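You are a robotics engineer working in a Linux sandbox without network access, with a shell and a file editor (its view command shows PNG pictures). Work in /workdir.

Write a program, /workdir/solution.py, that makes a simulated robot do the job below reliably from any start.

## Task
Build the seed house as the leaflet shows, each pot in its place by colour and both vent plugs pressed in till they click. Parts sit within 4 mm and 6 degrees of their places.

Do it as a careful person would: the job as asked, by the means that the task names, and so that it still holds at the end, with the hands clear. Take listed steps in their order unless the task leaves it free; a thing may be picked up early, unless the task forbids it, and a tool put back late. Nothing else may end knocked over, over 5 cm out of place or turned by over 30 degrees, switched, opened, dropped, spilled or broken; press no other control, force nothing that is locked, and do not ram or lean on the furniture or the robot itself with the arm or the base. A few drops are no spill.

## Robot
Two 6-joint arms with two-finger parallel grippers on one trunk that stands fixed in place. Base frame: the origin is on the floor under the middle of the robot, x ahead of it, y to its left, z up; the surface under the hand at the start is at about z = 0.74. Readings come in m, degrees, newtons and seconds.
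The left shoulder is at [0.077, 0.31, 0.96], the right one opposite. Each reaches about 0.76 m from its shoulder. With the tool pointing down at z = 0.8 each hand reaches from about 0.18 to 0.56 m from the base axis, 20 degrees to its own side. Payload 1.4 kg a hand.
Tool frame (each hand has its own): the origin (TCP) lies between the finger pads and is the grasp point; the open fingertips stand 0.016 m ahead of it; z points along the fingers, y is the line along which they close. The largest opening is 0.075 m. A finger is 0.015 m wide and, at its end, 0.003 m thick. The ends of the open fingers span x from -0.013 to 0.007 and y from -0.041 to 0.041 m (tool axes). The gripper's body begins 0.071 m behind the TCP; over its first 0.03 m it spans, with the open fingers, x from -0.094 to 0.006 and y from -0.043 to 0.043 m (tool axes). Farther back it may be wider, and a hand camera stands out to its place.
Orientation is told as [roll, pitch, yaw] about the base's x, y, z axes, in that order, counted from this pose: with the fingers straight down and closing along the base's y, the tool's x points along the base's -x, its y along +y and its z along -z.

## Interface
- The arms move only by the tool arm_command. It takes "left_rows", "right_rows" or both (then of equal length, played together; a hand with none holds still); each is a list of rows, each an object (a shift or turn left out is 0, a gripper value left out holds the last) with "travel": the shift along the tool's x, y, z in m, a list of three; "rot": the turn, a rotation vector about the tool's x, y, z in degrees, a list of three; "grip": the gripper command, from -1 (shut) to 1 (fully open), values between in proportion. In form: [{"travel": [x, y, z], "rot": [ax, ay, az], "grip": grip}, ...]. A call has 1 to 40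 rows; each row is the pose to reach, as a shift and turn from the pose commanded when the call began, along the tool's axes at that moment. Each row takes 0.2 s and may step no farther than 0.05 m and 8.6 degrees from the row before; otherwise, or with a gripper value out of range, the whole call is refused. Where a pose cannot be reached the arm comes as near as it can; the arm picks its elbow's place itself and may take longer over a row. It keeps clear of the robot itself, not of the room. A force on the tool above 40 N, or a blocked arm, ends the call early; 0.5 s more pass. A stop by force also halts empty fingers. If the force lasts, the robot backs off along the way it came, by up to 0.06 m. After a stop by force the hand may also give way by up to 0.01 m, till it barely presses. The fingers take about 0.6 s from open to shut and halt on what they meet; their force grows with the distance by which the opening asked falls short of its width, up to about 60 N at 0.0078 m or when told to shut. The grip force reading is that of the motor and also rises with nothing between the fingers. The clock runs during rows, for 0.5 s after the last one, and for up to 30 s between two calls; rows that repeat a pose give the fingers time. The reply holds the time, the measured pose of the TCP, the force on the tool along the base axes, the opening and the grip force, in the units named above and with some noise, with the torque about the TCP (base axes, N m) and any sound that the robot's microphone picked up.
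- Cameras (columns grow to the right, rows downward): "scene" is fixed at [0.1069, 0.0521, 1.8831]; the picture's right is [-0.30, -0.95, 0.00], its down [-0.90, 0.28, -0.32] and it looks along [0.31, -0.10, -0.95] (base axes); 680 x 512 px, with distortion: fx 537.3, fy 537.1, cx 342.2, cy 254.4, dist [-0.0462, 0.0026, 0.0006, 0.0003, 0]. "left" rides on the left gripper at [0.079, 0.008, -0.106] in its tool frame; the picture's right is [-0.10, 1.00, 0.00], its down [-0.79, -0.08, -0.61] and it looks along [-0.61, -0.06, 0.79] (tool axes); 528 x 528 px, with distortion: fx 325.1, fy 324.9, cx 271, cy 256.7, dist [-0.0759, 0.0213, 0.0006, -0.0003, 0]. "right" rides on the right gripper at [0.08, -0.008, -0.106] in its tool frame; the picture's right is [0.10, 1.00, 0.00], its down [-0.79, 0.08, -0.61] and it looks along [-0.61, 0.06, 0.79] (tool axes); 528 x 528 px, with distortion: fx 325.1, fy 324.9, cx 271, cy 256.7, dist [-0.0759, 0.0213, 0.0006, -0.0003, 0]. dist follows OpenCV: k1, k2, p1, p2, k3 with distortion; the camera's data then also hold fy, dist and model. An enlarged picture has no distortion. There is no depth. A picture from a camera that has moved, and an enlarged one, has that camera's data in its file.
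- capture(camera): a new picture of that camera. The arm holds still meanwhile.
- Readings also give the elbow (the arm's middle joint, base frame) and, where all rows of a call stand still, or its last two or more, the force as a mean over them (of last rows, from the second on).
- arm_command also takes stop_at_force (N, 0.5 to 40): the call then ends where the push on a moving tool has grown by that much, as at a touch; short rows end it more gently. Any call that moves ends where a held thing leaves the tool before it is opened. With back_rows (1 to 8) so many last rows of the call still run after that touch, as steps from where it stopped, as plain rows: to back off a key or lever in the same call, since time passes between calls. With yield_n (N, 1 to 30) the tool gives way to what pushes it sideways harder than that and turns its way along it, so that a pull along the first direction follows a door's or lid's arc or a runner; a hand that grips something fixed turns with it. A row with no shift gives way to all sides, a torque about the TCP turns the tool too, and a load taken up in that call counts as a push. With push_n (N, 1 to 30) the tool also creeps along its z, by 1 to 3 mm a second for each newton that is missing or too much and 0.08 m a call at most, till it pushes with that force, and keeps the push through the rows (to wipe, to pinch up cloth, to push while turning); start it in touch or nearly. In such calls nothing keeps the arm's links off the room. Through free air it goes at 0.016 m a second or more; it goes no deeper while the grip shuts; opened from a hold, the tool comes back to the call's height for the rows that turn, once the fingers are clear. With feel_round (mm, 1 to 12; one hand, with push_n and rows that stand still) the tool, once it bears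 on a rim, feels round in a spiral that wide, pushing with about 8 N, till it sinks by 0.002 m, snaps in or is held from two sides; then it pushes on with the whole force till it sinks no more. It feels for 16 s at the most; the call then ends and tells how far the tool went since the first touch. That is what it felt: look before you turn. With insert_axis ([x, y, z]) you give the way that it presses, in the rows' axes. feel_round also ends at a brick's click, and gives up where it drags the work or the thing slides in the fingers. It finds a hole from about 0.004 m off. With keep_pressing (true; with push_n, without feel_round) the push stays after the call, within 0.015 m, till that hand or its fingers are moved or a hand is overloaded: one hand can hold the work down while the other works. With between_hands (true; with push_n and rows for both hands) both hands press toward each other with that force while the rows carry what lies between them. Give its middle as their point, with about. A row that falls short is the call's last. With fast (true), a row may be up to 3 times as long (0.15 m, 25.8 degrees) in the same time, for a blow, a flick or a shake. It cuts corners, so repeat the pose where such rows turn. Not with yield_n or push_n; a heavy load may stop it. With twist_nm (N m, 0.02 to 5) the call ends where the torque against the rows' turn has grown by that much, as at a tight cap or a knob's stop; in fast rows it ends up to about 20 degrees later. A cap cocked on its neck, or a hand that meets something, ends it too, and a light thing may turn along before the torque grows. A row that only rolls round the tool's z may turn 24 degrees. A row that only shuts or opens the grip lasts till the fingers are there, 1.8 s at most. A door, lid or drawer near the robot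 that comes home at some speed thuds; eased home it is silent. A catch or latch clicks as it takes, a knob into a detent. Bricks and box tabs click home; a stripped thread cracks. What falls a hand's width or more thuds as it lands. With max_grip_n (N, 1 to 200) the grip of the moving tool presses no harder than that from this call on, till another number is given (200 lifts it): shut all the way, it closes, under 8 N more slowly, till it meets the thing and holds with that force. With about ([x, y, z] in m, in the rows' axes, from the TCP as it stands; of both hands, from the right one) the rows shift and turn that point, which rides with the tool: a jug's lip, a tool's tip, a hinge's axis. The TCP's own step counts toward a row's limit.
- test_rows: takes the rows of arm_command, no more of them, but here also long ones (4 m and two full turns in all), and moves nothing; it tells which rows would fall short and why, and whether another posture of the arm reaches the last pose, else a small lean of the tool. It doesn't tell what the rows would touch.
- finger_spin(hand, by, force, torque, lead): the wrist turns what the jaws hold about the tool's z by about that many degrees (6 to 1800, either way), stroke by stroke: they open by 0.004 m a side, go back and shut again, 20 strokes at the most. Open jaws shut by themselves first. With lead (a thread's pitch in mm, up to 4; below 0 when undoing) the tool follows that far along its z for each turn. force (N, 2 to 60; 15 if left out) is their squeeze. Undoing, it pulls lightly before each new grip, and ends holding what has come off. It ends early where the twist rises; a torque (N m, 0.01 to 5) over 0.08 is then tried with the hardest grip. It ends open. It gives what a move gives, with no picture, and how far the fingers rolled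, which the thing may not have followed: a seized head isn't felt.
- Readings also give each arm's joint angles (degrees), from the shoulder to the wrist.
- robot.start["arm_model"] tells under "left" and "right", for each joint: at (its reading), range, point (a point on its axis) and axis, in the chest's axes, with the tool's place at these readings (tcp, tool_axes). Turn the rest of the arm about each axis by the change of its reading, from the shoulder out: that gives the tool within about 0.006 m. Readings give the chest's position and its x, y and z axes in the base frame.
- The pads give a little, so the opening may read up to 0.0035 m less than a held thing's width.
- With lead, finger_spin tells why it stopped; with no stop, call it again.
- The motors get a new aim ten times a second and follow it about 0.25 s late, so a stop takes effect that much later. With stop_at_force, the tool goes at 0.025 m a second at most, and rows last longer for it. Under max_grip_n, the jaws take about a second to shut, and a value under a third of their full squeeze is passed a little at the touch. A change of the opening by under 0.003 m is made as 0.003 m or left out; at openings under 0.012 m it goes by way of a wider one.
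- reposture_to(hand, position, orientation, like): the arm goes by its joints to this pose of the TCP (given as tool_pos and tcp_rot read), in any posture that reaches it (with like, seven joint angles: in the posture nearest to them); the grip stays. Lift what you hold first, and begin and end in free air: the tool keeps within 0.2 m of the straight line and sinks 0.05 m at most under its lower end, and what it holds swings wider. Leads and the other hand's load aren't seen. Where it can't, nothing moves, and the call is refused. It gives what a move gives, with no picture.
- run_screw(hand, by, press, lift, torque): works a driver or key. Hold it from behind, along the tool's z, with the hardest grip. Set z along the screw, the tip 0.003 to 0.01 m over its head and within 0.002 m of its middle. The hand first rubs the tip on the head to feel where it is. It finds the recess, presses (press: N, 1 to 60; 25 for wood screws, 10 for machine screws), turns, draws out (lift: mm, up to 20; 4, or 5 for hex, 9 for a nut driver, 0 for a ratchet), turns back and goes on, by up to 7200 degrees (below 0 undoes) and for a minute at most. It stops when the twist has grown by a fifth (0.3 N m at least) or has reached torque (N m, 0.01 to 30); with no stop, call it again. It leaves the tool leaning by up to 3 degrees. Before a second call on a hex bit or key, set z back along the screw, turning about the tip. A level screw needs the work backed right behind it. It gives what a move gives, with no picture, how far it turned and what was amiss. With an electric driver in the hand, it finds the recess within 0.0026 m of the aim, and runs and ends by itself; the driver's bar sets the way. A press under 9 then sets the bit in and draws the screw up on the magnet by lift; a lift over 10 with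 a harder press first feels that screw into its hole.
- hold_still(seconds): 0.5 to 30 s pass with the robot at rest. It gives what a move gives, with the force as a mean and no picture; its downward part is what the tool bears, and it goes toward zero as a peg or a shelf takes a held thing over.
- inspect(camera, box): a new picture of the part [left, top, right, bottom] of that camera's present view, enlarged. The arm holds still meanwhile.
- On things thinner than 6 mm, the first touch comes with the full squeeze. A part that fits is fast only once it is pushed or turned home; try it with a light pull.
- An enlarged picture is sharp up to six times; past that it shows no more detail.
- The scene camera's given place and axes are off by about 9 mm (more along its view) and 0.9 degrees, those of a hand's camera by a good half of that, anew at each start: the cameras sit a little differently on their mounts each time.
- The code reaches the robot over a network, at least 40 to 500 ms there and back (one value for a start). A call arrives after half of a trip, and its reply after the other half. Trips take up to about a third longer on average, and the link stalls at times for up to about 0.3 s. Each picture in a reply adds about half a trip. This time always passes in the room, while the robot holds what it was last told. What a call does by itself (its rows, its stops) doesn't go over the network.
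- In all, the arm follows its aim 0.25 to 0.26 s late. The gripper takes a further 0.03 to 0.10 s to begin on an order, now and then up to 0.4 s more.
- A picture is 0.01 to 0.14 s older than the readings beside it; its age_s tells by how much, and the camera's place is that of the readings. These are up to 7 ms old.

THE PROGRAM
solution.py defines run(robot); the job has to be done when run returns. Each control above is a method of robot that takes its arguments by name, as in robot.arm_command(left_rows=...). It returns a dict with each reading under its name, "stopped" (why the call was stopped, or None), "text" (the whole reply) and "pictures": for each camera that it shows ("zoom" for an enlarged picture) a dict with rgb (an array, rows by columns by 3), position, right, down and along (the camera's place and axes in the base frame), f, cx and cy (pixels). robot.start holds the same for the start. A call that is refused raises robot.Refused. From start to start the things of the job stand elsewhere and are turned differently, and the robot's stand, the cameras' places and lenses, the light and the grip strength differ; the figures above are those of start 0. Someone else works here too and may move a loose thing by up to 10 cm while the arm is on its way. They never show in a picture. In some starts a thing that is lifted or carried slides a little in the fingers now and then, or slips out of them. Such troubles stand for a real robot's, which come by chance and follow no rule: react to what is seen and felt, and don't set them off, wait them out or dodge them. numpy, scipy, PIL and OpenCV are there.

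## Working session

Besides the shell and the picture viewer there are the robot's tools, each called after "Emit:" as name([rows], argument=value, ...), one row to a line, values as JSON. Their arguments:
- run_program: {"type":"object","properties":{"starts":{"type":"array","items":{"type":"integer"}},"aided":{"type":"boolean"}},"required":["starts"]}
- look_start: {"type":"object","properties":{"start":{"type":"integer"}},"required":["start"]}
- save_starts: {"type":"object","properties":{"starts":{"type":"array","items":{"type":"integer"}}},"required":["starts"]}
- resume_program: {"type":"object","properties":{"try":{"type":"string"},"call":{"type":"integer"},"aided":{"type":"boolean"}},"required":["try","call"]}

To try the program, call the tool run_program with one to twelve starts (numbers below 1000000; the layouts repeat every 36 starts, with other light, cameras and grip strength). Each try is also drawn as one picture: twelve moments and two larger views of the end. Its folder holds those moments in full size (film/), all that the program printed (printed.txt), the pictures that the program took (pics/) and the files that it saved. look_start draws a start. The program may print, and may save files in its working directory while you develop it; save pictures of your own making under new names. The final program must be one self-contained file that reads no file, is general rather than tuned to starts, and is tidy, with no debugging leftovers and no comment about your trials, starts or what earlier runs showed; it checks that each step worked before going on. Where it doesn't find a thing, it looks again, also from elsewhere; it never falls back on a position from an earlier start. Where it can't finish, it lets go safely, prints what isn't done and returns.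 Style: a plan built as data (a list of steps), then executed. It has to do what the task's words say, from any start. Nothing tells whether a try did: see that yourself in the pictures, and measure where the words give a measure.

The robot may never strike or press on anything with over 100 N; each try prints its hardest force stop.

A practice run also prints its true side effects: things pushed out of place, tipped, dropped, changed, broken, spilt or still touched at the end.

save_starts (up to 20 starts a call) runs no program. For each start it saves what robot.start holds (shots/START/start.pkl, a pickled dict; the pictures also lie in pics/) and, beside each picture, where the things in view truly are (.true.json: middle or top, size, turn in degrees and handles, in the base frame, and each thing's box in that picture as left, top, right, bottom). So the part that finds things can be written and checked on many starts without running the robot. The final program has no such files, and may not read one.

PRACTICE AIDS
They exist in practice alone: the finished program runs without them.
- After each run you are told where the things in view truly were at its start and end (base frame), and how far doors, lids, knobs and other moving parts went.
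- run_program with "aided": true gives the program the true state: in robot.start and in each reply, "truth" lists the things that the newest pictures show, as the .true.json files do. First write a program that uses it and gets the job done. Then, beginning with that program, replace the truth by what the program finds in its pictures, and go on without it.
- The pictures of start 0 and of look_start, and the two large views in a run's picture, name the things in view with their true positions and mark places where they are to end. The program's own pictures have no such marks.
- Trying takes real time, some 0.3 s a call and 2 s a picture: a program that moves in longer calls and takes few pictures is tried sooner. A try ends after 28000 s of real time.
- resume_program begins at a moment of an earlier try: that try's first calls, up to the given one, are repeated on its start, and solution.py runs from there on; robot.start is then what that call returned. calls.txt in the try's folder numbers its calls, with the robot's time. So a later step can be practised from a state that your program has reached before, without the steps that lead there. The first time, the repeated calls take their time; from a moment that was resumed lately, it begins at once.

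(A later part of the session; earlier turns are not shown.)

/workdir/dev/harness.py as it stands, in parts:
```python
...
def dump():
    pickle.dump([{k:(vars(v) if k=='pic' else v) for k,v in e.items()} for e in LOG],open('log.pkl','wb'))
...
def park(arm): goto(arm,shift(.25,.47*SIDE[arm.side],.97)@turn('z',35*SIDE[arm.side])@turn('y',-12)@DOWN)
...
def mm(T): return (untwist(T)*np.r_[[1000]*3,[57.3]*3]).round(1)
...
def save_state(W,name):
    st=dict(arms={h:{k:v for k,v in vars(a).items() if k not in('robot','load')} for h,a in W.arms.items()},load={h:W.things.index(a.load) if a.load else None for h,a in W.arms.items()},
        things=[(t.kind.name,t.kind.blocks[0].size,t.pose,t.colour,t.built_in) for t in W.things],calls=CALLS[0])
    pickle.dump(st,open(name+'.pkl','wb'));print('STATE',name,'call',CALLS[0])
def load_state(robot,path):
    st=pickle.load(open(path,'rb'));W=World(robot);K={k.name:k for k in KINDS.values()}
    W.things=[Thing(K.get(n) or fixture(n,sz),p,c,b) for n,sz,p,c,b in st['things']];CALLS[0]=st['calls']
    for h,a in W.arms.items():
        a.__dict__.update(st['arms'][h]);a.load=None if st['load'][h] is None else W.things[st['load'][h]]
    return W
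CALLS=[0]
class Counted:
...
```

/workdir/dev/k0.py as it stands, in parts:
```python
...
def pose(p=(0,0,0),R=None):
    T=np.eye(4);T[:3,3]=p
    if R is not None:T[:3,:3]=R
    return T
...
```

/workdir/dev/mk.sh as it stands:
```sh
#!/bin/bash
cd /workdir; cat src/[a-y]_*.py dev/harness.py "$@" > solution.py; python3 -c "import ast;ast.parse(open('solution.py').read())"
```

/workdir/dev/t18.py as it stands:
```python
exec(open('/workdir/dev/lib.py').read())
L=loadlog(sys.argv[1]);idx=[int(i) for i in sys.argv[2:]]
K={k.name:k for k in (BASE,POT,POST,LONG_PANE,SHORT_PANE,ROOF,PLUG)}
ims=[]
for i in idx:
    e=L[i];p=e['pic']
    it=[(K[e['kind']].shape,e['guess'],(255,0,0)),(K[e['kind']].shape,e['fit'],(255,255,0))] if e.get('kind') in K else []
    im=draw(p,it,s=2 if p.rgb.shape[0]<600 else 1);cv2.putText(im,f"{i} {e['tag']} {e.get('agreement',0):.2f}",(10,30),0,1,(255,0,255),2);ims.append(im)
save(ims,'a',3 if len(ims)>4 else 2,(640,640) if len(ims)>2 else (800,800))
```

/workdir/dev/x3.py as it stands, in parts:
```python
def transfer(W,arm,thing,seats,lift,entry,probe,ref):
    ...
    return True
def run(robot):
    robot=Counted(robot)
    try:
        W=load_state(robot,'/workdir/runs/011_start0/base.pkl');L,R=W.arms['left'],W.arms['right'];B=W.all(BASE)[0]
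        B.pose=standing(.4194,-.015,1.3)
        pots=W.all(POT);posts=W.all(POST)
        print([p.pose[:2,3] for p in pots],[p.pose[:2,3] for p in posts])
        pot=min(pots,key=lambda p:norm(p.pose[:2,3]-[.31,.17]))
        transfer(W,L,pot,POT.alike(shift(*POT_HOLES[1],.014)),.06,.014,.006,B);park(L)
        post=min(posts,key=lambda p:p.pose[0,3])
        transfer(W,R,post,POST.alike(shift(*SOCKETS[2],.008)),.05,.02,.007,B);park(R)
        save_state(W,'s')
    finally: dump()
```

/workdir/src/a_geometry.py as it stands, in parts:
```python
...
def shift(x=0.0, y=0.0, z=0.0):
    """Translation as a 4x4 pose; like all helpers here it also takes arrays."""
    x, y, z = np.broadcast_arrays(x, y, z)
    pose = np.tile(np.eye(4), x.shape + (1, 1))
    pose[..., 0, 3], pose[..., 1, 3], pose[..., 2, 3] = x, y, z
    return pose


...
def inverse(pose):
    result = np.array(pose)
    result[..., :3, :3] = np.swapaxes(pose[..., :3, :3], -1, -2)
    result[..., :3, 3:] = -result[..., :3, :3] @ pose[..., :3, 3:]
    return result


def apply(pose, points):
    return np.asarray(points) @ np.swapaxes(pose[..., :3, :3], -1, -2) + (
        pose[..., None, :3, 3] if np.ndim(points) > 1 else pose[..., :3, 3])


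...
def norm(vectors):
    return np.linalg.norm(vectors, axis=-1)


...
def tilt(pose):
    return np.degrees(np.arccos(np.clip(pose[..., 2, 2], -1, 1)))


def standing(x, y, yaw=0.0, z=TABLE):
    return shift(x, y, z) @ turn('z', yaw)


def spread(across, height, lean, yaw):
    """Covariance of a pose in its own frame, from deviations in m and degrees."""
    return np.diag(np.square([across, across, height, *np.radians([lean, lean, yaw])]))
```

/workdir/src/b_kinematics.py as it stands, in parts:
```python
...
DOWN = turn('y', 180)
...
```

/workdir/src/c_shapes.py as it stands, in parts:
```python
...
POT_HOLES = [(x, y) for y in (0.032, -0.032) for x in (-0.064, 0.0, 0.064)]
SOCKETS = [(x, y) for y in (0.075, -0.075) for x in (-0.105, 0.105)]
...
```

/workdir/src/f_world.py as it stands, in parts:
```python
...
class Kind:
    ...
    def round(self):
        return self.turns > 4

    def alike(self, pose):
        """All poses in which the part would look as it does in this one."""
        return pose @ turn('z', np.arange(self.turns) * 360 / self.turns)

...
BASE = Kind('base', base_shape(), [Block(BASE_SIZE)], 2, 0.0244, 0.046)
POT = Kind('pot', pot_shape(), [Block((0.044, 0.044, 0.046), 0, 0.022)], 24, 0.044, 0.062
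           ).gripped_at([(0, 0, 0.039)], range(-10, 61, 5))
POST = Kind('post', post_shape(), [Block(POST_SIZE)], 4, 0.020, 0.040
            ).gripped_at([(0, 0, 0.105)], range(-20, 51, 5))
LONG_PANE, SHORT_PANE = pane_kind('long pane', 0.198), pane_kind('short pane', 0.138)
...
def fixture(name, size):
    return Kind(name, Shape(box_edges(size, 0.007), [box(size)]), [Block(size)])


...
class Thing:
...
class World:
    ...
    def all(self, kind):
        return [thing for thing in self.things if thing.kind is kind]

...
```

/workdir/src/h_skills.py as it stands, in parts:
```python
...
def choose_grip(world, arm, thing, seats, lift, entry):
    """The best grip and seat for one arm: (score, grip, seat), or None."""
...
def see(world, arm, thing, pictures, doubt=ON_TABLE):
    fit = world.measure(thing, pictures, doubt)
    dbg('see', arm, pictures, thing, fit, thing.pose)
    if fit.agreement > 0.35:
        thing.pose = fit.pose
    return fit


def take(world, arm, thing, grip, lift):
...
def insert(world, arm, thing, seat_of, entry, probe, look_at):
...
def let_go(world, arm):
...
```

Emit:
resume_program(try="011_start0", call=46, aided=true)

```text
start 0: the program ran to its end; ended at 193 s after 34 calls; force stops 0; side effects: none; picture: runs/012_start0/film.png
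truly, at the start (base frame, m): seed house base middle [0.5, -0.016, 0.754], turned 17.0 degrees; seedling pot middle [0.279, 0.008, 0.763], turned 113.0 degrees; seedling pot middle [0.476, 0.172, 0.763], turned -38.0 degrees; seedling pot middle [0.371, 0.35, 0.763], turned 139.0 degrees; seedling pot middle [0.503, 0.279, 0.763], turned 78.0 degrees; seedling pot middle [0.402, 0.271, 0.763], turned -133.0 degrees; seedling pot middle [0.312, 0.174, 0.763], turned 158.0 degrees; corner post middle [0.447, -0.399, 0.808], turned -92.0 degrees; corner post middle [0.499, -0.402, 0.808], turned -92.0 degrees; corner post middle [0.395, -0.397, 0.808], turned -92.0 degrees; corner post middle [0.343, -0.395, 0.808], turned -92.0 degrees; long pane middle [0.436, -0.294, 0.796], turned -5.0 degrees; long pane middle [0.439, -0.258, 0.796], turned -5.0 degrees; short pane middle [0.442, -0.223, 0.796], turned -5.0 degrees; short pane middle [0.445, -0.187, 0.796], turned -5.0 degrees; seed house roof middle [0.544, 0.467, 0.758], turned -71.0 degrees
truly, at the end (base frame, m): seed house base middle [0.426, -0.016, 0.754], turned 2.0 degrees; seedling pot middle [0.279, 0.008, 0.763], turned 113.0 degrees; seedling pot middle [0.476, 0.172, 0.763], turned -38.0 degrees; seedling pot middle [0.371, 0.35, 0.763], turned 139.0 degrees; seedling pot middle [0.503, 0.279, 0.763], turned 78.0 degrees; seedling pot middle [0.402, 0.271, 0.763], turned -133.0 degrees; seedling pot middle [0.296, 0.111, 0.763], turned 161.0 degrees; corner post middle [0.447, -0.399, 0.808], turned -92.0 degrees; corner post middle [0.499, -0.402, 0.808], turned -92.0 degrees; corner post middle [0.395, -0.397, 0.808], turned -92.0 degrees; corner post middle [0.324, -0.094, 0.808], turned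 -89.0 degrees; long pane middle [0.436, -0.294, 0.796], turned -5.0 degrees; long pane middle [0.439, -0.258, 0.796], turned -5.0 degrees; short pane middle [0.442, -0.223, 0.796], turned -5.0 degrees; short pane middle [0.445, -0.187, 0.796], turned -5.0 degrees; seed house roof middle [0.544, 0.467, 0.758], turned -71.0 degrees
[array([0.27, 0.01]), array([0.47, 0.17]), array([0.37, 0.35]), array([0.5 , 0.28]), array([0.4 , 0.27]), array([0.31, 0.18])] [array([ 0.44, -0.4 ]), array([ 0.49, -0.4 ]), array([ 0.38, -0.4 ]), array([ 0.33, -0.39])]
== left pot score 15.9 lean 0.0 call 46
   see pot 0.24 96 [-3.1  9.2  0.8 -0.   0.2 -0. ] #0
   see pot 0.2 98 [ 3.1 -5.2 -0.   0.1 -0.1 -0. ] #1
grip error [ 2.9 -0.3  1.4  0.2  0.7 -0.3]
width 0.0 45.3
   load pot 0.31 80 [ 1.1  2.9  0.1 -1.9  0.9 -0. ] #2
in hand [-4.5 -2.1  3.5 -0.2  0.8  0.1]
   load pot 0.33 79 [ 0.9  3.2 -0.4 -2.3  0.2 -0. ] #3
   see base 0.89 170 [-1.5 -1.4 -0.6  0.   0.2  0.4] #4
   load pot 0.34 67 [ 2.3 -0.2 -1.6 -1.3  2.2 -0. ] #5
   see base 0.84 148 [ 0.4 -1.2  0.  -0.2  0.1  0. ] #6
landed [ 3.1 -1.  -6.3 -0.3 -0.5  0.4] [0.9, 0.9, 3.1] [-0.3  0.8  0.7 -0.9 -0.6 -0. ]
seated [ 2.3  1.2 -1.4 -0.1 -0.3 -0. ] [-1.1, 1.1, 2.2] [-0.1  1.1  0.  -0.5 -0.6  0.6]
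   load pot 0.21 58 [ 2.2 -0.7 -3.8  0.2  2.2 -0. ] #7
   see base 0.84 135 [-0.2 -0.2  0.3 -0.1 -0.  -0.1] #8
before release [ 2.5 -0.1 -1.6 -0.2 -0.5  0.3]
   see base 0.89 221 [0.4 1.8 0.8 0.1 0.1 0.2] #9
   see pot 0.33 75 [  4.9   1.6 -13.8  -0.1   0.4  -0. ] #10
after [ 1.5  1.3 -2.5 -0.1 -0.4  0.2]
== right post score 15.4 lean 0.0 call 63
   see post 0.78 185 [ 4.6 -1.2 -0.1 -0.  -0.2  0.1] #11
   see post 0.86 262 [-0.2 -1.   0.1 -0.1 -0.1  0.1] #12
grip error [ 1.2  0.2  1.9 -0.2  0.3 -0. ]
width 0.0192 60.1
   load post 0.92 199 [ 0.6 -0.5 -0.  -0.1 -0.4  0.5] #13
in hand [ 0.6  2.1  2.8  0.4 -0.6  0.6]
   load post 0.96 192 [-0.1  0.  -0.2 -0.1  0.   0.2] #14
   see base 0.87 175 [-2.4 -0.8 -1.4 -0.1  0.1 -0.1] #15
   load post 0.96 169 [-0.   0.2  0.2  0.1  0.  -0. ] #16
   see base 0.87 150 [-0.4  0.1  0.1  0.  -0.  -0.1] #17
landed [-0.1  0.1 -8.8 -0.  -0.   0.2] [1.1, -0.2, 1.6] [ 0.2  0.6  0.5 -0.3  0.4  0.5]
seated [ 0.4 -0.1 -2.6  0.  -0.1  0. ] [-0.3, -1.7, 2.4] [ 0.1  0.8  0.4 -0.2  0.6  0.4]
   load post 0.93 148 [-0.   0.  -0.  -0.   0.  -0.2] #18
   see base 0.86 132 [-0.2 -0.2  0.1  0.  -0.  -0. ] #19
before release [-0.2  0.1 -2.4 -0.  -0.  -0. ]
   see base 0.91 234 [ 0.9 -0.7  0.1  0.  -0.  -0. ] #20
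   see post 0.93 213 [ 0.9  0.2  0.3  0.   0.1 -0.7] #21
after [ 0.1 -0.5 -2.2 -0.   0.1 -0.7]
STATE s call 80
```

```bash
cd /workdir && python3 dev/t18.py runs/012_start0 0 4 11 13 16 21
```

```text
(no output)
```

View /workdir/pics/a.png

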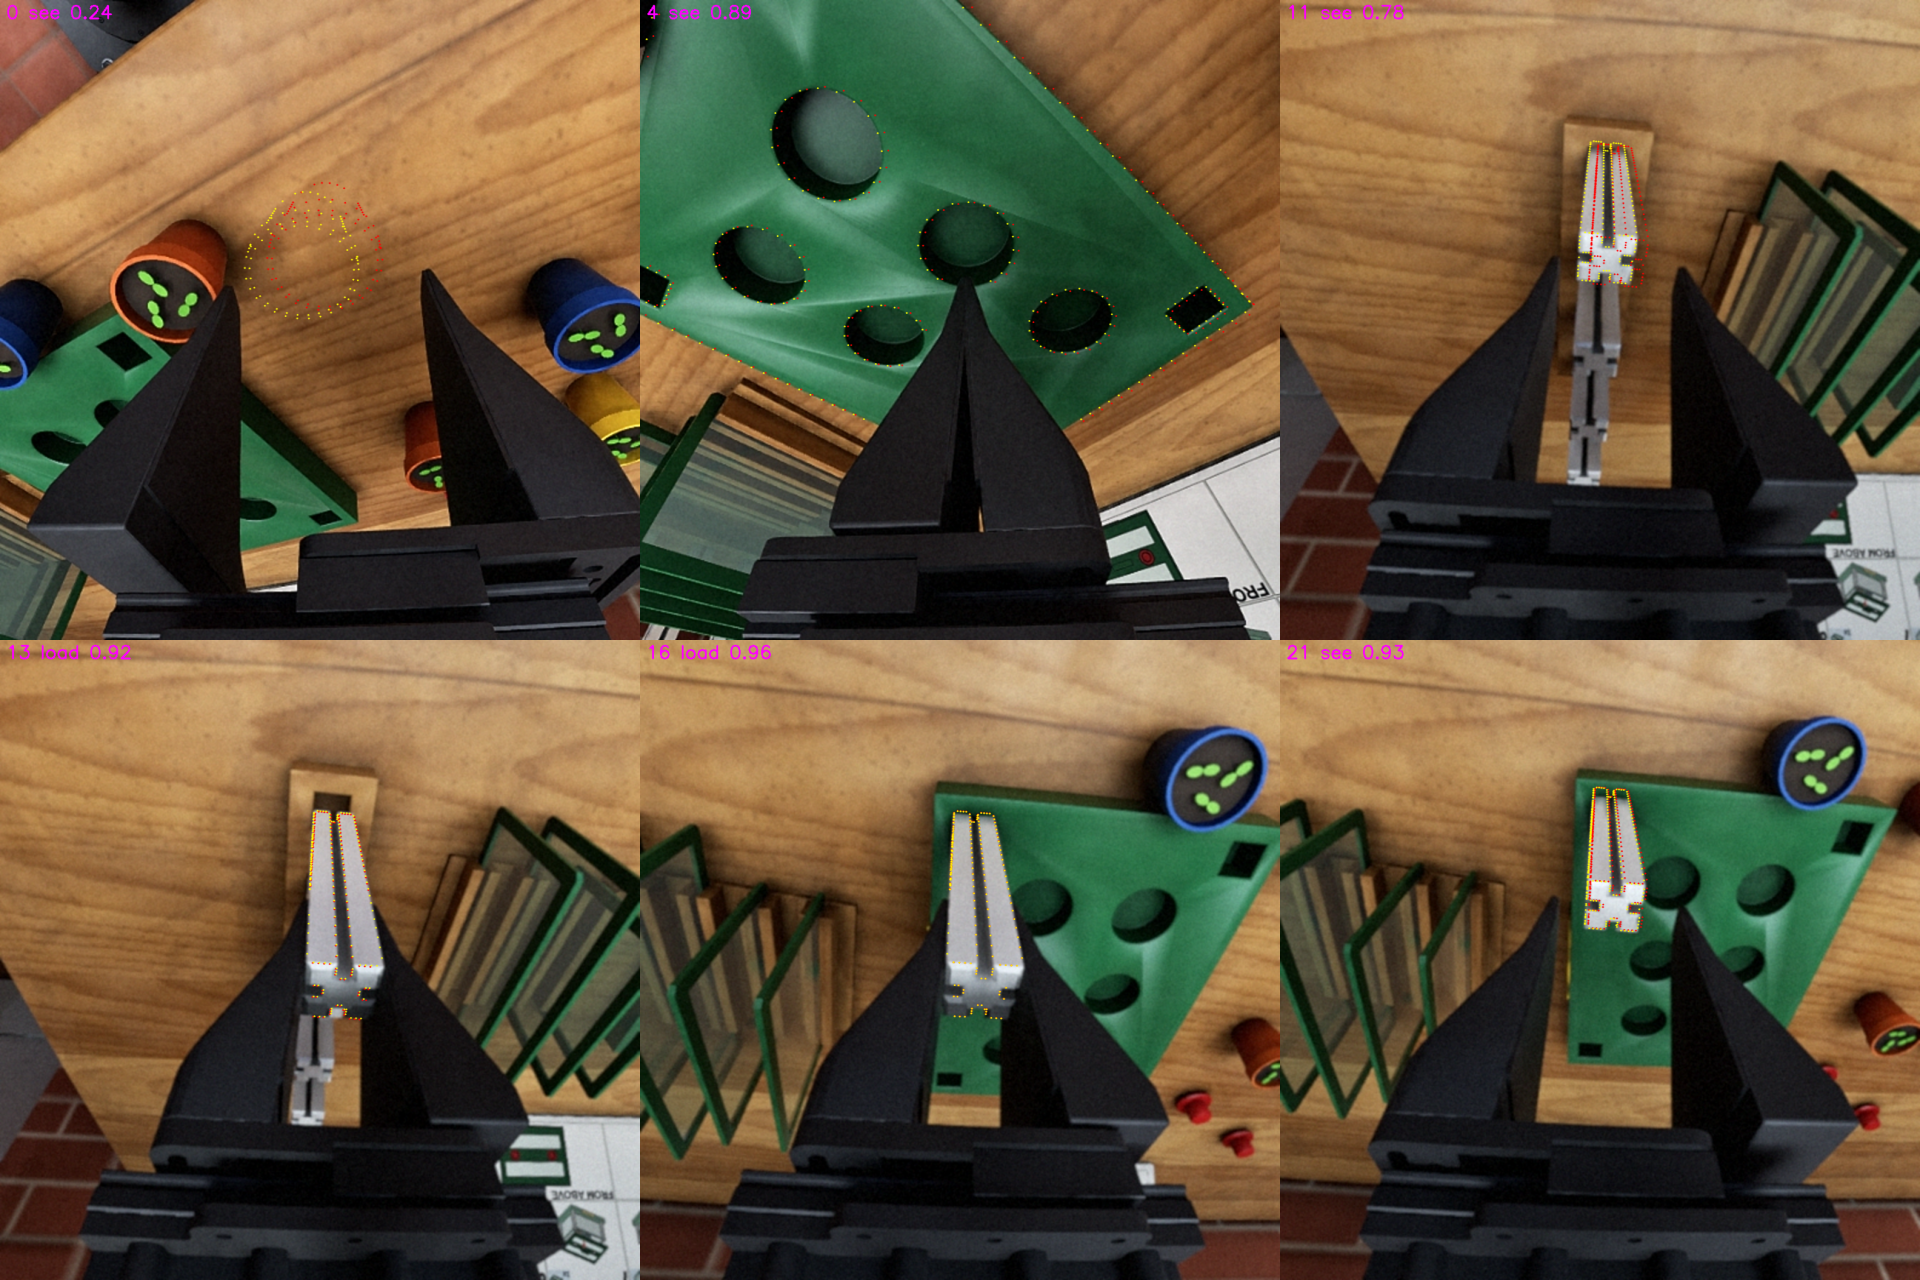

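```bash
cd /workdir && python3 - <<'E'
s=open('dev/x3.py').read()
head=s[:s.index('def run(')]
open('dev/xfer.py','w').write(head)
open('dev/x4.py','w').write('''def run(robot):
    robot=Counted(robot)
    try:
        W=load_state(robot,'/workdir/runs/012_start0/s.pkl');L,R=W.arms['left'],W.arms['right'];B=W.all(BASE)[0]
        pots=W.all(POT);posts=W.all(POST)
        pot=pots[5];pot.pose=standing(.291,.114)
        transfer(W,L,pot,POT.alike(shift(*POT_HOLES[1],.014)),.06,.014,.006,B)
        transfer(W,L,pots[1],POT.alike(shift(*POT_HOLES[5],.014)),.06,.014,.006,B);park(L)
        for i,k in((2,0),(0,1),(1,3)):
            transfer(W,R,posts[i],POST.alike(shift(*SOCKETS[k],.0057)),.05,.0223,.007,B)
        park(R);save_state(W,'s')
    finally: dump()
''')
E
dev/mk.sh dev/xfer.py dev/x4.py
```

```text
(no output)
```

Emit:
resume_program(try="012_start0", call=80, aided=true)

```text
start 0: the program ran to its end; ended at 386 s after 88 calls; force stops 0; side effects: none; picture: runs/013_start0/film.png
truly, at the start (base frame, m): seed house base middle [0.5, -0.016, 0.754], turned 17.0 degrees; seedling pot middle [0.279, 0.008, 0.763], turned 113.0 degrees; seedling pot middle [0.476, 0.172, 0.763], turned -38.0 degrees; seedling pot middle [0.371, 0.35, 0.763], turned 139.0 degrees; seedling pot middle [0.503, 0.279, 0.763], turned 78.0 degrees; seedling pot middle [0.402, 0.271, 0.763], turned -133.0 degrees; seedling pot middle [0.312, 0.174, 0.763], turned 158.0 degrees; corner post middle [0.447, -0.399, 0.808], turned -92.0 degrees; corner post middle [0.499, -0.402, 0.808], turned -92.0 degrees; corner post middle [0.395, -0.397, 0.808], turned -92.0 degrees; corner post middle [0.343, -0.395, 0.808], turned -92.0 degrees; long pane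 middle [0.436, -0.294, 0.796], turned -5.0 degrees; long pane middle [0.439, -0.258, 0.796], turned -5.0 degrees; short pane middle [0.442, -0.223, 0.796], turned -5.0 degrees; short pane middle [0.445, -0.187, 0.796], turned -5.0 degrees; seed house roof middle [0.544, 0.467, 0.758], turned -71.0 degrees
truly, at the end (base frame, m): seed house base middle [0.426, -0.016, 0.754], turned 2.0 degrees; seedling pot middle [0.279, 0.008, 0.763], turned 113.0 degrees; seedling pot middle [0.49, -0.044, 0.773], turned -58.0 degrees; seedling pot middle [0.371, 0.35, 0.763], turned 139.0 degrees; seedling pot middle [0.503, 0.279, 0.763], turned 78.0 degrees; seedling pot middle [0.402, 0.271, 0.763], turned -133.0 degrees; seedling pot middle [0.425, 0.017, 0.773], turned 163.0 degrees; corner post middle [0.528, 0.063, 0.808], turned -88.0 degrees; corner post middle [0.533, -0.087, 0.808], turned -88.0 degrees; corner post middle [0.318, 0.055, 0.808], turned 2.0 degrees; corner post middle [0.324, -0.094, 0.808], turned -89.0 degrees; long pane middle [0.436, -0.294, 0.796], turned -5.0 degrees; long pane middle [0.439, -0.258, 0.796], turned -5.0 degrees; short pane middle [0.442, -0.223, 0.796], turned -5.0 degrees; short pane middle [0.445, -0.187, 0.796], turned -5.0 degrees; seed house roof middle [0.544, 0.467, 0.758], turned -71.0 degrees
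.2  0.5  0.2]
width 0.0192 60.4
   load post 0.84 206 [ 0.3 -0.2 -0.7  0.5  0.2 -0.3] #35
in hand [-0.   0.4  0.7  0.9 -0.   0. ]
   load post 0.88 208 [-0.1 -1.   1.2 -0.9 -0.   0.3] #36
   see base 0.93 28 [ 0.2 -0.5  0.2  0.  -0.  -0.3] #37
   load post 0.85 172 [-0.1  0.8 -1.1  0.5  0.   0. ] #38
   see base 0.83 30 [-1.   0.7 -0.5  0.1  0.1 -0.2] #39
landed [-0.2  1.  -9.5  0.4 -0.2  0.3] [1.0, 0.8, 1.8] [ 0.2  0.5  1.  -0.7  0.5  0.5]
seated [ 0.1  0.6 -1.2  0.3 -0.2  0.2] [0.8, 2.1, 3.4] [-0.1  1.   0.3 -0.1  0.7  0.8]
   load post 0.85 158 [-0.   0.4  0.1  0.3  0.  -0.2] #40
   see base 0.73 41 [ 0.1 -0.4 -0.4 -0.   0.1 -0. ] #41
before release [-0.5  1.   0.   0.6 -0.1  0.2]
   see base 0.91 55 [ 1.5  0.1  0.6  0.1 -0.1  0. ] #42
   see post 0.81 211 [ 0.   0.1  2.3 -0.2  0.3  0. ] #43
after [-0.3 -0.3  1.4  0.3  0.1  0.2]
== right post score 14.1 lean 15.0 call 145
   see post 0.85 213 [ 3.3 -0.8 -0.9  0.1 -0.1 -0.6] #44
   see post 0.8 260 [ 0.3 -0.3  0.2  0.1 -0.   0.1] #45
grip error [ 2.4 -1.1  3.   0.2  0.6  0.5]
width 0.0192 60.4
   load post 0.88 196 [ 0.7 -0.8 -0.3 -0.1  0.5 -0.7] #46
in hand [-0.9  2.3  3.5  0.5  0.5 -0.1]
   load post 0.92 194 [ 0.1 -0.1  0.2 -0.2 -0.1  0. ] #47
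   see base 0.78 69 [ 1.3 -0.7 -0.9 -0.1 -0.   0.2] #48
   load post 0.89 194 [ 0.   0.1  0.   0.  -0.   0. ] #49
   see base 0.82 62 [ 0.3 -0.  -0.8 -0.1  0.   0. ] #50
landed [ 3.6 -1.5  0.5 -0.1 -0.2 -0.3] [8.8, 3.4, 4.0] [ 0.5 -0.5  1.4 -1.9 -0.4  0.5]
   load post 0.9 173 [ 0.   0.   0.1  0.1 -0.  -0. ] #51
   see base 0.83 54 [-0.   1.1  0.2  0.1 -0.1 -0. ] #52
landed [ 0.1 -0.6 -1.3 -0.2 -0.1  0. ] [9.3, 3.3, 3.8] [ 0.3 -0.7  1.6 -1.9  0.5  0.4]
   load post 0.92 194 [ 0.  -0.1  0.1  0.  -0.   0.2] #53
   see base 0.77 60 [ 0.1  0.2  0.   0.  -0.  -0.1] #54
landed [-0.7 -0.7 -0.6 -0.2 -0.   0.4] [8.6, 3.7, 3.6] [ 0.4 -0.5  1.3 -1.8  0.3  0.6]
   load post 0.89 161 [ 0.   0.2 -0.   0.1 -0.   0.1] #55
   see base 0.83 52 [ 0.2 -0.7  0.2 -0.  -0.   0.1] #56
landed [  0.2  -0.3 -11.3  -0.5  -0.5  -0.2] [10.3, 4.1, 1.1] [ 0.3 -1.4  0.6 -0.7 -0.2  0.6]
seated [ 0.6 -1.4  1.1  0.  -0.3 -0.1] [7.1, 4.8, 1.4] [-0.1 -0.5  0.4 -0.8  0.8 -0.6]
   load post 0.85 145 [ 0.  -0.2  1.1 -0.4 -0.  -0.1] #57
   see base 0.76 55 [-0.9  0.1 -0.1 -0.   0.   0.1] #58
before release [ 0.3 -0.5  2.5 -0.4 -0.2 -0.1]
   see base 0.88 60 [ 0.5 -0.3 -0.  -0.  -0.1 -0. ] #59
   see post 0.94 175 [ 0.4  0.1 -1.1  0.6  0.2 -0.2] #60
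after [ 0.5 -0.8  1.3  0.2 -0.  -0.3]
STATE s call 168
```

```bash
cd /workdir && head -62 runs/013_start0/printed.txt; python3 dev/t18.py runs/013_start0 3 5 37 50 52 58
```

```text
== left pot score 15.9 lean 0.0 call 80
   see pot 0.89 96 [ 0.4 -4.9  1.6 -0.3 -0.1 -0. ] #0
   see pot 0.96 102 [ 0.6 -1.1  0.6 -0.2  0.1 -0. ] #1
grip error [ 4.2  0.5  3.  -0.1  0.6  0. ]
width 0.042 60.0
   load pot 0.96 81 [-1.7 -1.6  0.2  0.2 -0.4  0. ] #2
in hand [ 3.5 -3.3  3.7 -0.2 -0.9  0.5]
   load pot 0.98 81 [-0.1 -0.2 -0.1 -0.2  0.1 -0. ] #3
   see base 0.87 181 [ 1.   0.5  0.1  0.1 -0.   0.1] #4
   load pot 0.95 66 [ 0.1 -0.2 -0.2 -0.  -0.  -0. ] #5
   see base 0.83 166 [ 1.3  0.1 -0.1  0.  -0.2 -0. ] #6
landed [-1.8  1.5 -7.7  0.3  0.2 -0. ] [1.3, -1.1, 2.8] [ 0.3  0.8  0.4 -0.5  0.2  0.4]
seated [-1.7  0.5 -1.3  0.   0.2 -0.1] [-3.7, 2.2, 2.0] [ 0.3  1.1  0.1 -0.4 -0.3  0.4]
   load pot 0.94 62 [-0.1  0.1  0.1  0.1  0.1 -0. ] #7
   see base 0.83 153 [-0.4 -0.4 -0.  -0.1  0.1  0. ] #8
before release [-0.5  1.7 -1.5  0.3  0.3  0.1]
   see base 0.89 239 [-0.5  0.5  1.2  0.1  0.  -0.1] #9
   see pot 0.97 77 [ 0.1  0.1 -1.3 -0.2 -0.2 -0. ] #10
after [-0.   1.4 -4.1  0.   0.1  0.2]
== left pot score 12.4 lean 20.0 call 96
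   see pot 0.9 106 [-0.2 -1.5  0.2  0.  -0.  -0. ] #11
   see pot 0.93 108 [ 1.   0.3  0.5  0.1 -0.1  0. ] #12
grip error [ 2.3  0.6  0.6  0.1  0.4 -0.1]
width 0.042 60.1
   load pot 0.79 85 [ 1.3 -1.3  0.3  0.  -0.3  0. ] #13
in hand [ 1.9  0.4  1.9  0.3 -0.5 -0.1]
   load pot 0.82 85 [-0.1 -0.1  0.8  0.1 -0.9  0. ] #14
   see base 0.92 80 [ 1.9  1.1 -1.5  0.1  0.1 -0.1] #15
   load pot 0.79 67 [ 0.3  0.1 -0.9 -0.1  0.7  0. ] #16
   see base 0.86 69 [ 0.2  0.3 -0.5  0.1  0.   0.1] #17
landed [-2.4  0.8 -8.2 -0.1  1.1  0. ] [-2.2, 0.9, 1.5] [ 0.2  0.9  0.2 -0.6  0.4  0.4]
seated [-0.3 -2.2 -2.  -0.3  0.3 -0.3] [8.6, -5.8, 0.4] [ 0.1 -1.3  1.2 -1.1 -0.2 -0.1]
   load pot 0.84 61 [ 0. -0. -0. -0. -0. -0.] #18
   see base 0.83 63 [-0.1 -0.5  1.1 -0.1 -0.1  0. ] #19
before release [-1.5 -0.1 -3.5 -0.3  0.5 -0.1]
   see base 0.87 108 [-0.4 -0.5 -0.1 -0.  -0.  -0.1] #20
   see pot 0.98 83 [ 0.5 -0.6 -0.4  0.2 -0.1  0. ] #21
after [-1.4 -0.  -3.8 -0.2  0.5 -0. ]
== right post score 14.9 lean 5.0 call 113
   see post 0.85 184 [ 4.4 -1.7 -0.3 -0.3 -0.2 -0.2] #22
   see post 0.89 262 [ 0.9 -0.2 -0.1  0.4  0.   0. ] #23
grip error [ 1.9 -0.   1.7 -0.   0.7 -0. ]
width 0.0192 60.3
   load post 0.92 194 [ 0.1 -0.4  0.4  0.  -0.2  0.2] #24
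in hand [ 0.   2.7  2.6  0.7 -0.1  0.2]
   load post 0.89 194 [ 0.  -0.   0.2  0.1  0.  -0.1] #25
   see base 0.79 77 [-2.1  0.1  0.1 -0.1 -0.   0.2] #26
   load post 0.89 166 [-0.  -0.   0.1  0.   0.   0. ] #27
   see base 0.81 64 [-1.   0.2 -0.3 -0.   0.  -0.1] #28
landed [-0.2 -0.  -7.   0.2  0.   0.1] [1.0, 0.4, 2.2] [ 0.2  1.2  0.1 -0.2  0.4  0.3]
seated [-0.1 -0.5  0.7 -0.2 -0.2  0. ] [0.8, 1.2, 4.5] [ 0.2  1.1  0.7 -0.8  0.1  0.4]
   load post 0.9 145 [-0.1  0.2 -0.   0.1  0.1 -0.1] #29
   see base 0.74 70 [ 0.2 -0.1 -0.1 -0.  -0.   0.1] #30
before release [-0.3  0.3  1.1  0.1 -0.1 -0. ]
   see base 0.74 80 [ 0.9  0.4  1.1  0.1 -0.1  0.1] #31
   see post 0.92 213 [ 0.7 -0.3  0.6  0.4 -0.2 -0.1] #32
after [-0.4 -0.2  0.6  0.3 -0.1 -0.2]
== right post score 11.5 lean 40.0 call 129
   see post 0.76 261 [ 4.2 -0.6  1.2  0.2 -0.  -1.7] #33
   see post 0.73 261 [-0.2 -0.5 -0.2 -0.  -0.1  0.1] #34
grip error [ 0.5  0.5  0.7 -0.2  0.5  0.2]
width 0.0192 60.4
```

View /workdir/pics/a.png

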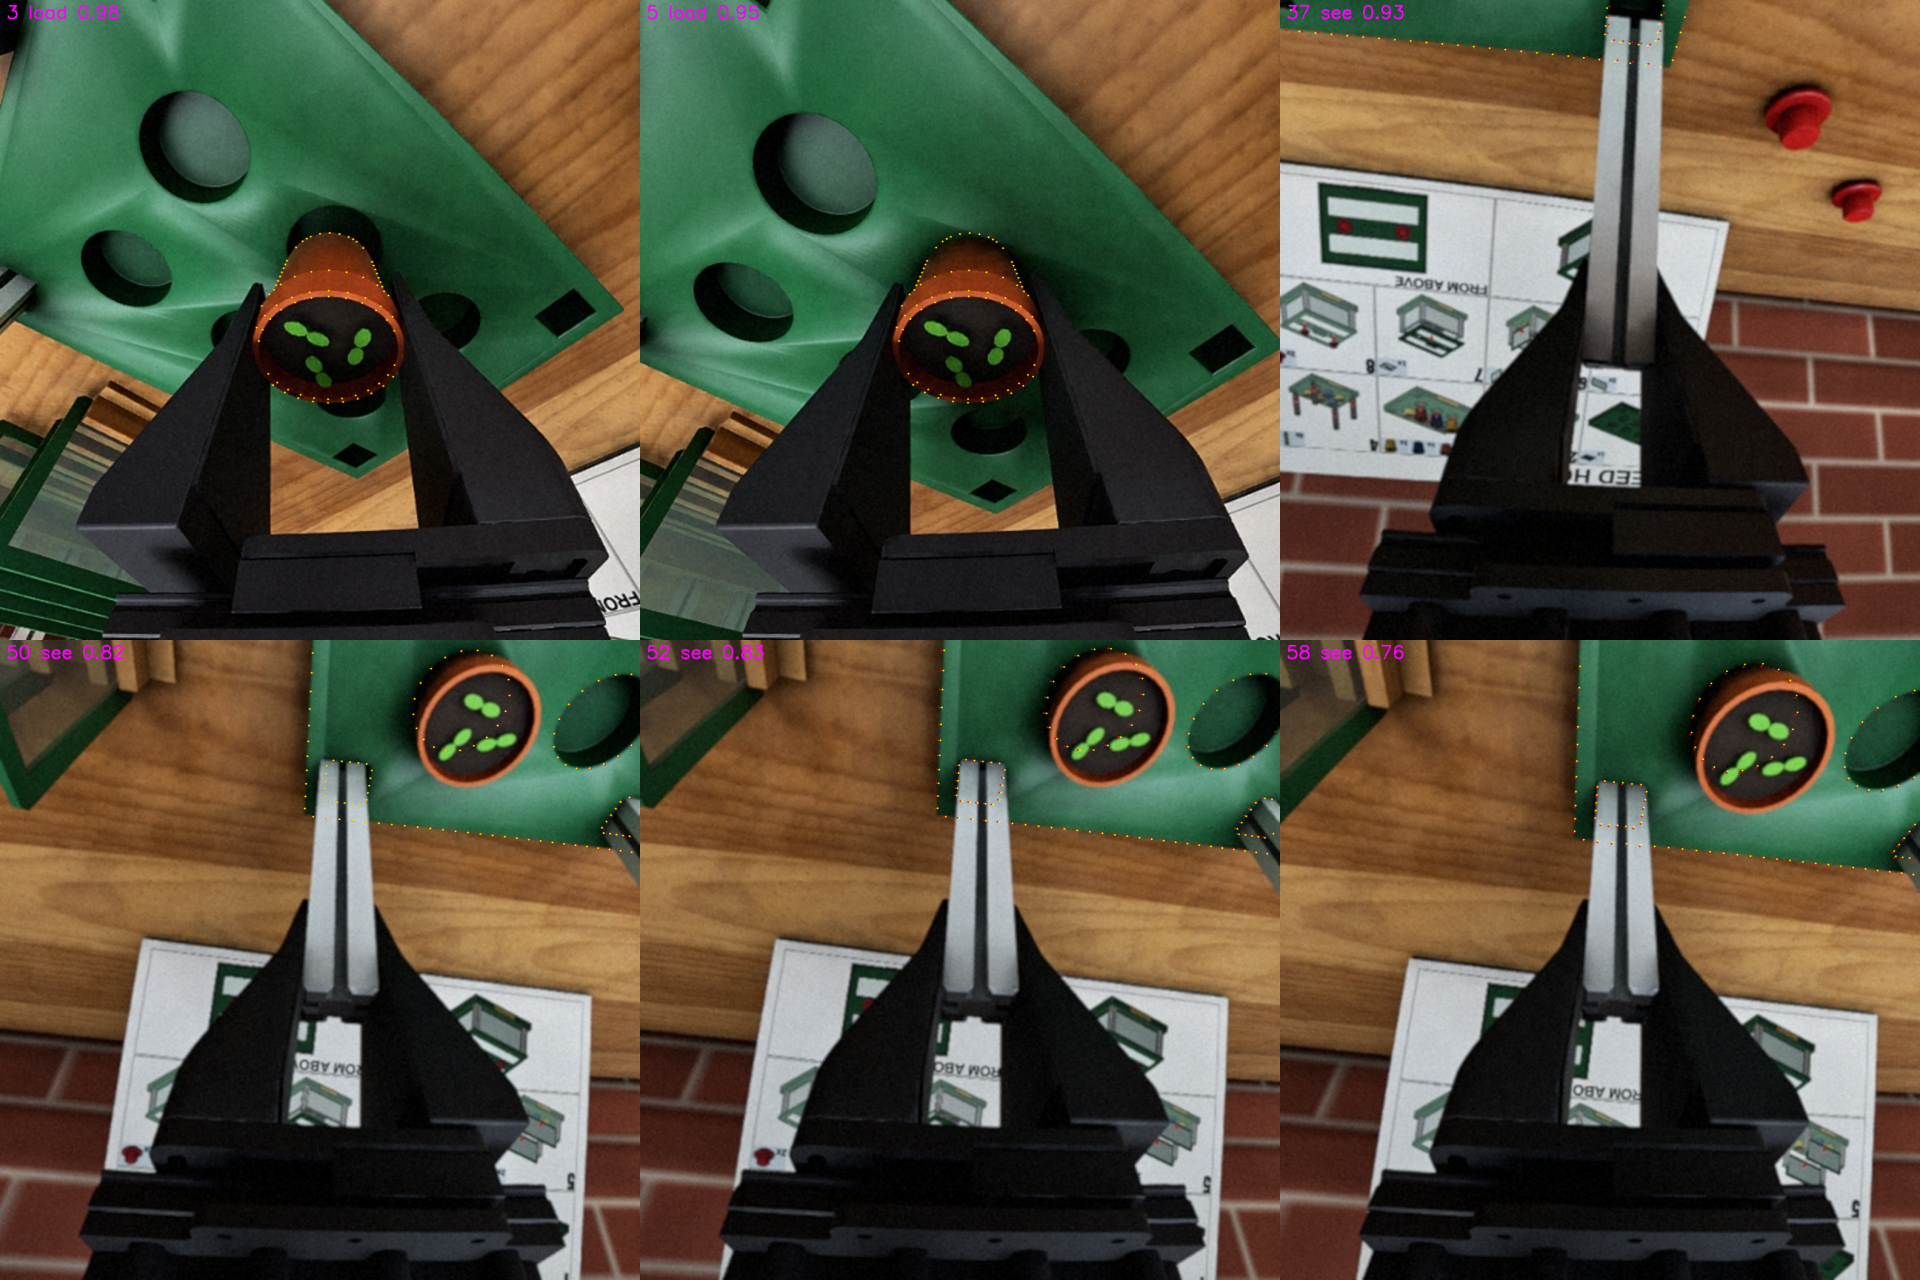

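```bash
cd /workdir && cat > dev/x5.py <<'E'
def pane_transfer(W,arm,thing,pair,B):
    def seat_of():
        tops=[apply(p.pose,[0,0,.125]) for p in pair];m=(tops[0]+tops[1])/2;d=tops[1]-tops[0]
        return standing(m[0],m[1],np.degrees(np.arctan2(d[1],d[0])),m[2]-.1027)@flip
    flip=np.eye(4)
    best=choose_grip(W,arm,thing,thing.kind.alike(seat_of()),.045,.1027)
    if best is None: print('no grip',thing,thing.pose[:3,3]);return False
    score,grip,seat=best;flip=inverse(seat_of())@seat
    print('==',arm.side,thing,'score',round(score,1),'lean',tilt(grip@DOWN).round(),grip[:3,3],'call',CALLS[0])
    take(W,arm,thing,grip,.045)
    def look(ps):
        for p in pair: see(W,arm,p,ps,spread(.001,.0005,.4,.5))
    insert(W,arm,thing,seat_of,.1027,.008,look)
    let_go(W,arm)
    ps=[W.look(arm)];look(ps);see(W,arm,thing,ps,spread(.002,.004,1,2));print('after',mm(inverse(seat_of())@thing.pose))
    return True
def run(robot):
    robot=Counted(robot)
    try:
        W=load_state(robot,'/workdir/runs/013_start0/s.pkl');L,R=W.arms['left'],W.arms['right'];B=W.all(BASE)[0]
        posts=W.all(POST);at=[min(posts,key=lambda p:norm(p.pose[:2,3]-apply(B.pose,[*s,0])[:2])) for s in SOCKETS]
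        lp,sp=W.all(LONG_PANE),W.all(SHORT_PANE)
        W.things.append(Thing(fixture('rack',(.11,.17,.03)),standing(.433,-.24,-5)))
        pane_transfer(W,R,lp[0],(at[2],at[3]),B)
        pane_transfer(W,R,lp[1],(at[0],at[1]),B)
        pane_transfer(W,R,sp[0],(at[0],at[2]),B)
        pane_transfer(W,R,sp[1],(at[1],at[3]),B)
        park(R);save_state(W,'s')
    finally: dump()
E
dev/mk.sh dev/xfer.py dev/x5.py
```

```text
(no output)
```

Emit:
resume_program(try="013_start0", call=168, aided=true)

```text
start 0: the program crashed; ended at 430 s after 21 calls; force stops 0; side effects: sh pane0 is still touched; picture: runs/014_start0/film.png
truly, at the start (base frame, m): seed house base middle [0.5, -0.016, 0.754], turned 17.0 degrees; seedling pot middle [0.279, 0.008, 0.763], turned 113.0 degrees; seedling pot middle [0.476, 0.172, 0.763], turned -38.0 degrees; seedling pot middle [0.371, 0.35, 0.763], turned 139.0 degrees; seedling pot middle [0.503, 0.279, 0.763], turned 78.0 degrees; seedling pot middle [0.402, 0.271, 0.763], turned -133.0 degrees; seedling pot middle [0.312, 0.174, 0.763], turned 158.0 degrees; corner post middle [0.447, -0.399, 0.808], turned -92.0 degrees; corner post middle [0.499, -0.402, 0.808], turned -92.0 degrees; corner post middle [0.395, -0.397, 0.808], turned -92.0 degrees; corner post middle [0.343, -0.395, 0.808], turned -92.0 degrees; long pane middle [0.436, -0.294, 0.796], turned -5.0 degrees; long pane middle [0.439, -0.258, 0.796], turned -5.0 degrees; short pane middle [0.442, -0.223, 0.796], turned -5.0 degrees; short pane middle [0.445, -0.187, 0.796], turned -5.0 degrees; seed house roof middle [0.544, 0.467, 0.758], turned -71.0 degrees
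truly, at the end (base frame, m): seed house base middle [0.426, -0.016, 0.754], turned 2.0 degrees; seedling pot middle [0.279, 0.008, 0.763], turned 113.0 degrees; seedling pot middle [0.49, -0.044, 0.773], turned -58.0 degrees; seedling pot middle [0.371, 0.35, 0.763], turned 139.0 degrees; seedling pot middle [0.503, 0.279, 0.763], turned 78.0 degrees; seedling pot middle [0.402, 0.271, 0.763], turned -133.0 degrees; seedling pot middle [0.424, 0.017, 0.773], turned 163.0 degrees; corner post middle [0.528, 0.063, 0.808], turned -88.0 degrees; corner post middle [0.533, -0.087, 0.808], turned -88.0 degrees; corner post middle [0.318, 0.055, 0.808], turned 2.0 degrees; corner post middle [0.323, -0.094, 0.809], turned -88.0 degrees; long pane middle [0.422, -0.096, 0.923], turned 2.0 degrees; long pane middle [0.439, -0.258, 0.796], turned -5.0 degrees; short pane middle [0.442, -0.223, 0.796], turned -5.0 degrees; short pane middle [0.445, -0.187, 0.796], turned -5.0 degrees; seed house roof middle [0.544, 0.467, 0.758], turned -71.0 degrees
.6 -3.7  0.2 -0.1 -0.1 -0. ] #0
   see long pane 0.81 161 [ 0.1  0.1  0.1 -0.1 -0.   0.2] #1
grip error [ 2.4  0.7  1.3 -0.   0.6  0.1]
width 0.0021 60.0
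   load long pane 0.69 118 [-0.  -2.6 -1.3 -1.3 -0.4 -0.4] #2
in hand [ 2.9 -2.   0.8 -1.3 -0.9 -0.4]
   load long pane 0.64 113 [-0.   3.   0.9  1.8  0.9  0.1] #3
   see post 0.0 0 [0. 0. 0. 0. 0. 0.] #4
   see post 0.97 145 [ 0.3  1.   0.2 -0.   0.1  0.4] #5
   load long pane 0.66 113 [0.  0.2 0.2 0.1 0.4 0.2] #6
   see post 0.0 0 [0. 0. 0. 0. 0. 0.] #7
   see post 0.96 103 [-0.7  0.2  0.   0.  -0.   0.2] #8
landed [-2.3 -0.8  0.9  0.3  0.3  0.2] [6.0, 3.5, 7.0] [ 0.3 -0.2  1.5 -2.   0.3  0.6]
   load long pane 0.71 113 [-0.  -0.1  0.2 -0.1  0.2 -0. ] #9
   see post 0.0 0 [0. 0. 0. 0. 0. 0.] #10
   see post 0.97 109 [ 0.2 -0.1 -0.   0.  -0.   0.1] #11
landed [-0.8 -1.   1.6  0.1  0.   0.1] [5.8, 1.9, 7.0] [ 0.3  0.   1.4 -2.   0.4  0.7]
   load long pane 0.69 113 [-0.   0.2  0.   0.2  0.2 -0.1] #12
   see post 0.0 0 [0. 0. 0. 0. 0. 0.] #13
   see post 0.98 97 [ 0.9 -1.4 -0.7  0.  -0.1  0. ] #14
landed [-0.2  3.9  1.8  1.   0.2 -0.1] [5.2, 4.6, 5.9] [-0.2  0.   1.3 -1.8 -0.3 -0.5]
   load long pane 0.77 114 [0.  0.1 0.3 0.1 0.6 0.1] #15
   see post 0.0 0 [0. 0. 0. 0. 0. 0.] #16
   see post 0.99 83 [0.1 0.5 0.1 0.  0.  0.2] #17
landed [-1.6 -3.7  1.6  0.   0.8  0.1] [5.7, 2.6, 6.6] [ 0.3 -0.1  1.6 -2.5 -0.6  0.6]
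   load long pane 0.7 115 [-0.   0.1  0.   0.   0.1 -0. ] #18
   see post 0.0 0 [0. 0. 0. 0. 0. 0.] #19
   see post 0.89 79 [-0.5 -0.3 -0.2  0.   0.1  0. ] #20
landed [ 1.3  4.4  2.5  0.9  0.  -0.3] [6.7, 4.2, 7.7] [-0.3 -0.2  1.8 -2.1 -0.2 -0.7]
   load long pane 0.78 115 [-0.  -0.3  0.2 -0.1  0.1  0. ] #21
   see post 0.0 0 [0. 0. 0. 0. 0. 0.] #22
   see post 0.99 89 [-0.4  0.3  0.   0.  -0.   0.2] #23
landed [-0.6 -3.9  2.7  0.   0.1  0.2] [6.2, 3.9, 6.8] [ 0.3  0.1  1.6 -2.3  0.2  0.8]
Traceback (most recent call last):
  File "solution.py", line 1179, in run
    pane_transfer(W,R,lp[0],(at[2],at[3]),B)
    ~~~~~~~~~~~~~^^^^^^^^^^^^^^^^^^^^^^^^^^^
  File "solution.py", line 1168, in pane_transfer
    insert(W,arm,thing,seat_of,.1027,.008,look)
    ~~~~~~^^^^^^^^^^^^^^^^^^^^^^^^^^^^^^^^^^^^^
  File "solution.py", line 1063, in insert
    raise Trouble('no')
<run_path>.Trouble: no
```

```bash
cd /workdir && head -3 runs/014_start0/printed.txt; python3 dev/t18.py runs/014_start0 0 2 3 9 12 17
```

```text
== right long pane score 14.1 lean 15.0 [0.   0.   0.09] call 168
   see long pane 0.72 160 [ 0.6 -3.7  0.2 -0.1 -0.1 -0. ] #0
   see long pane 0.81 161 [ 0.1  0.1  0.1 -0.1 -0.   0.2] #1
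```

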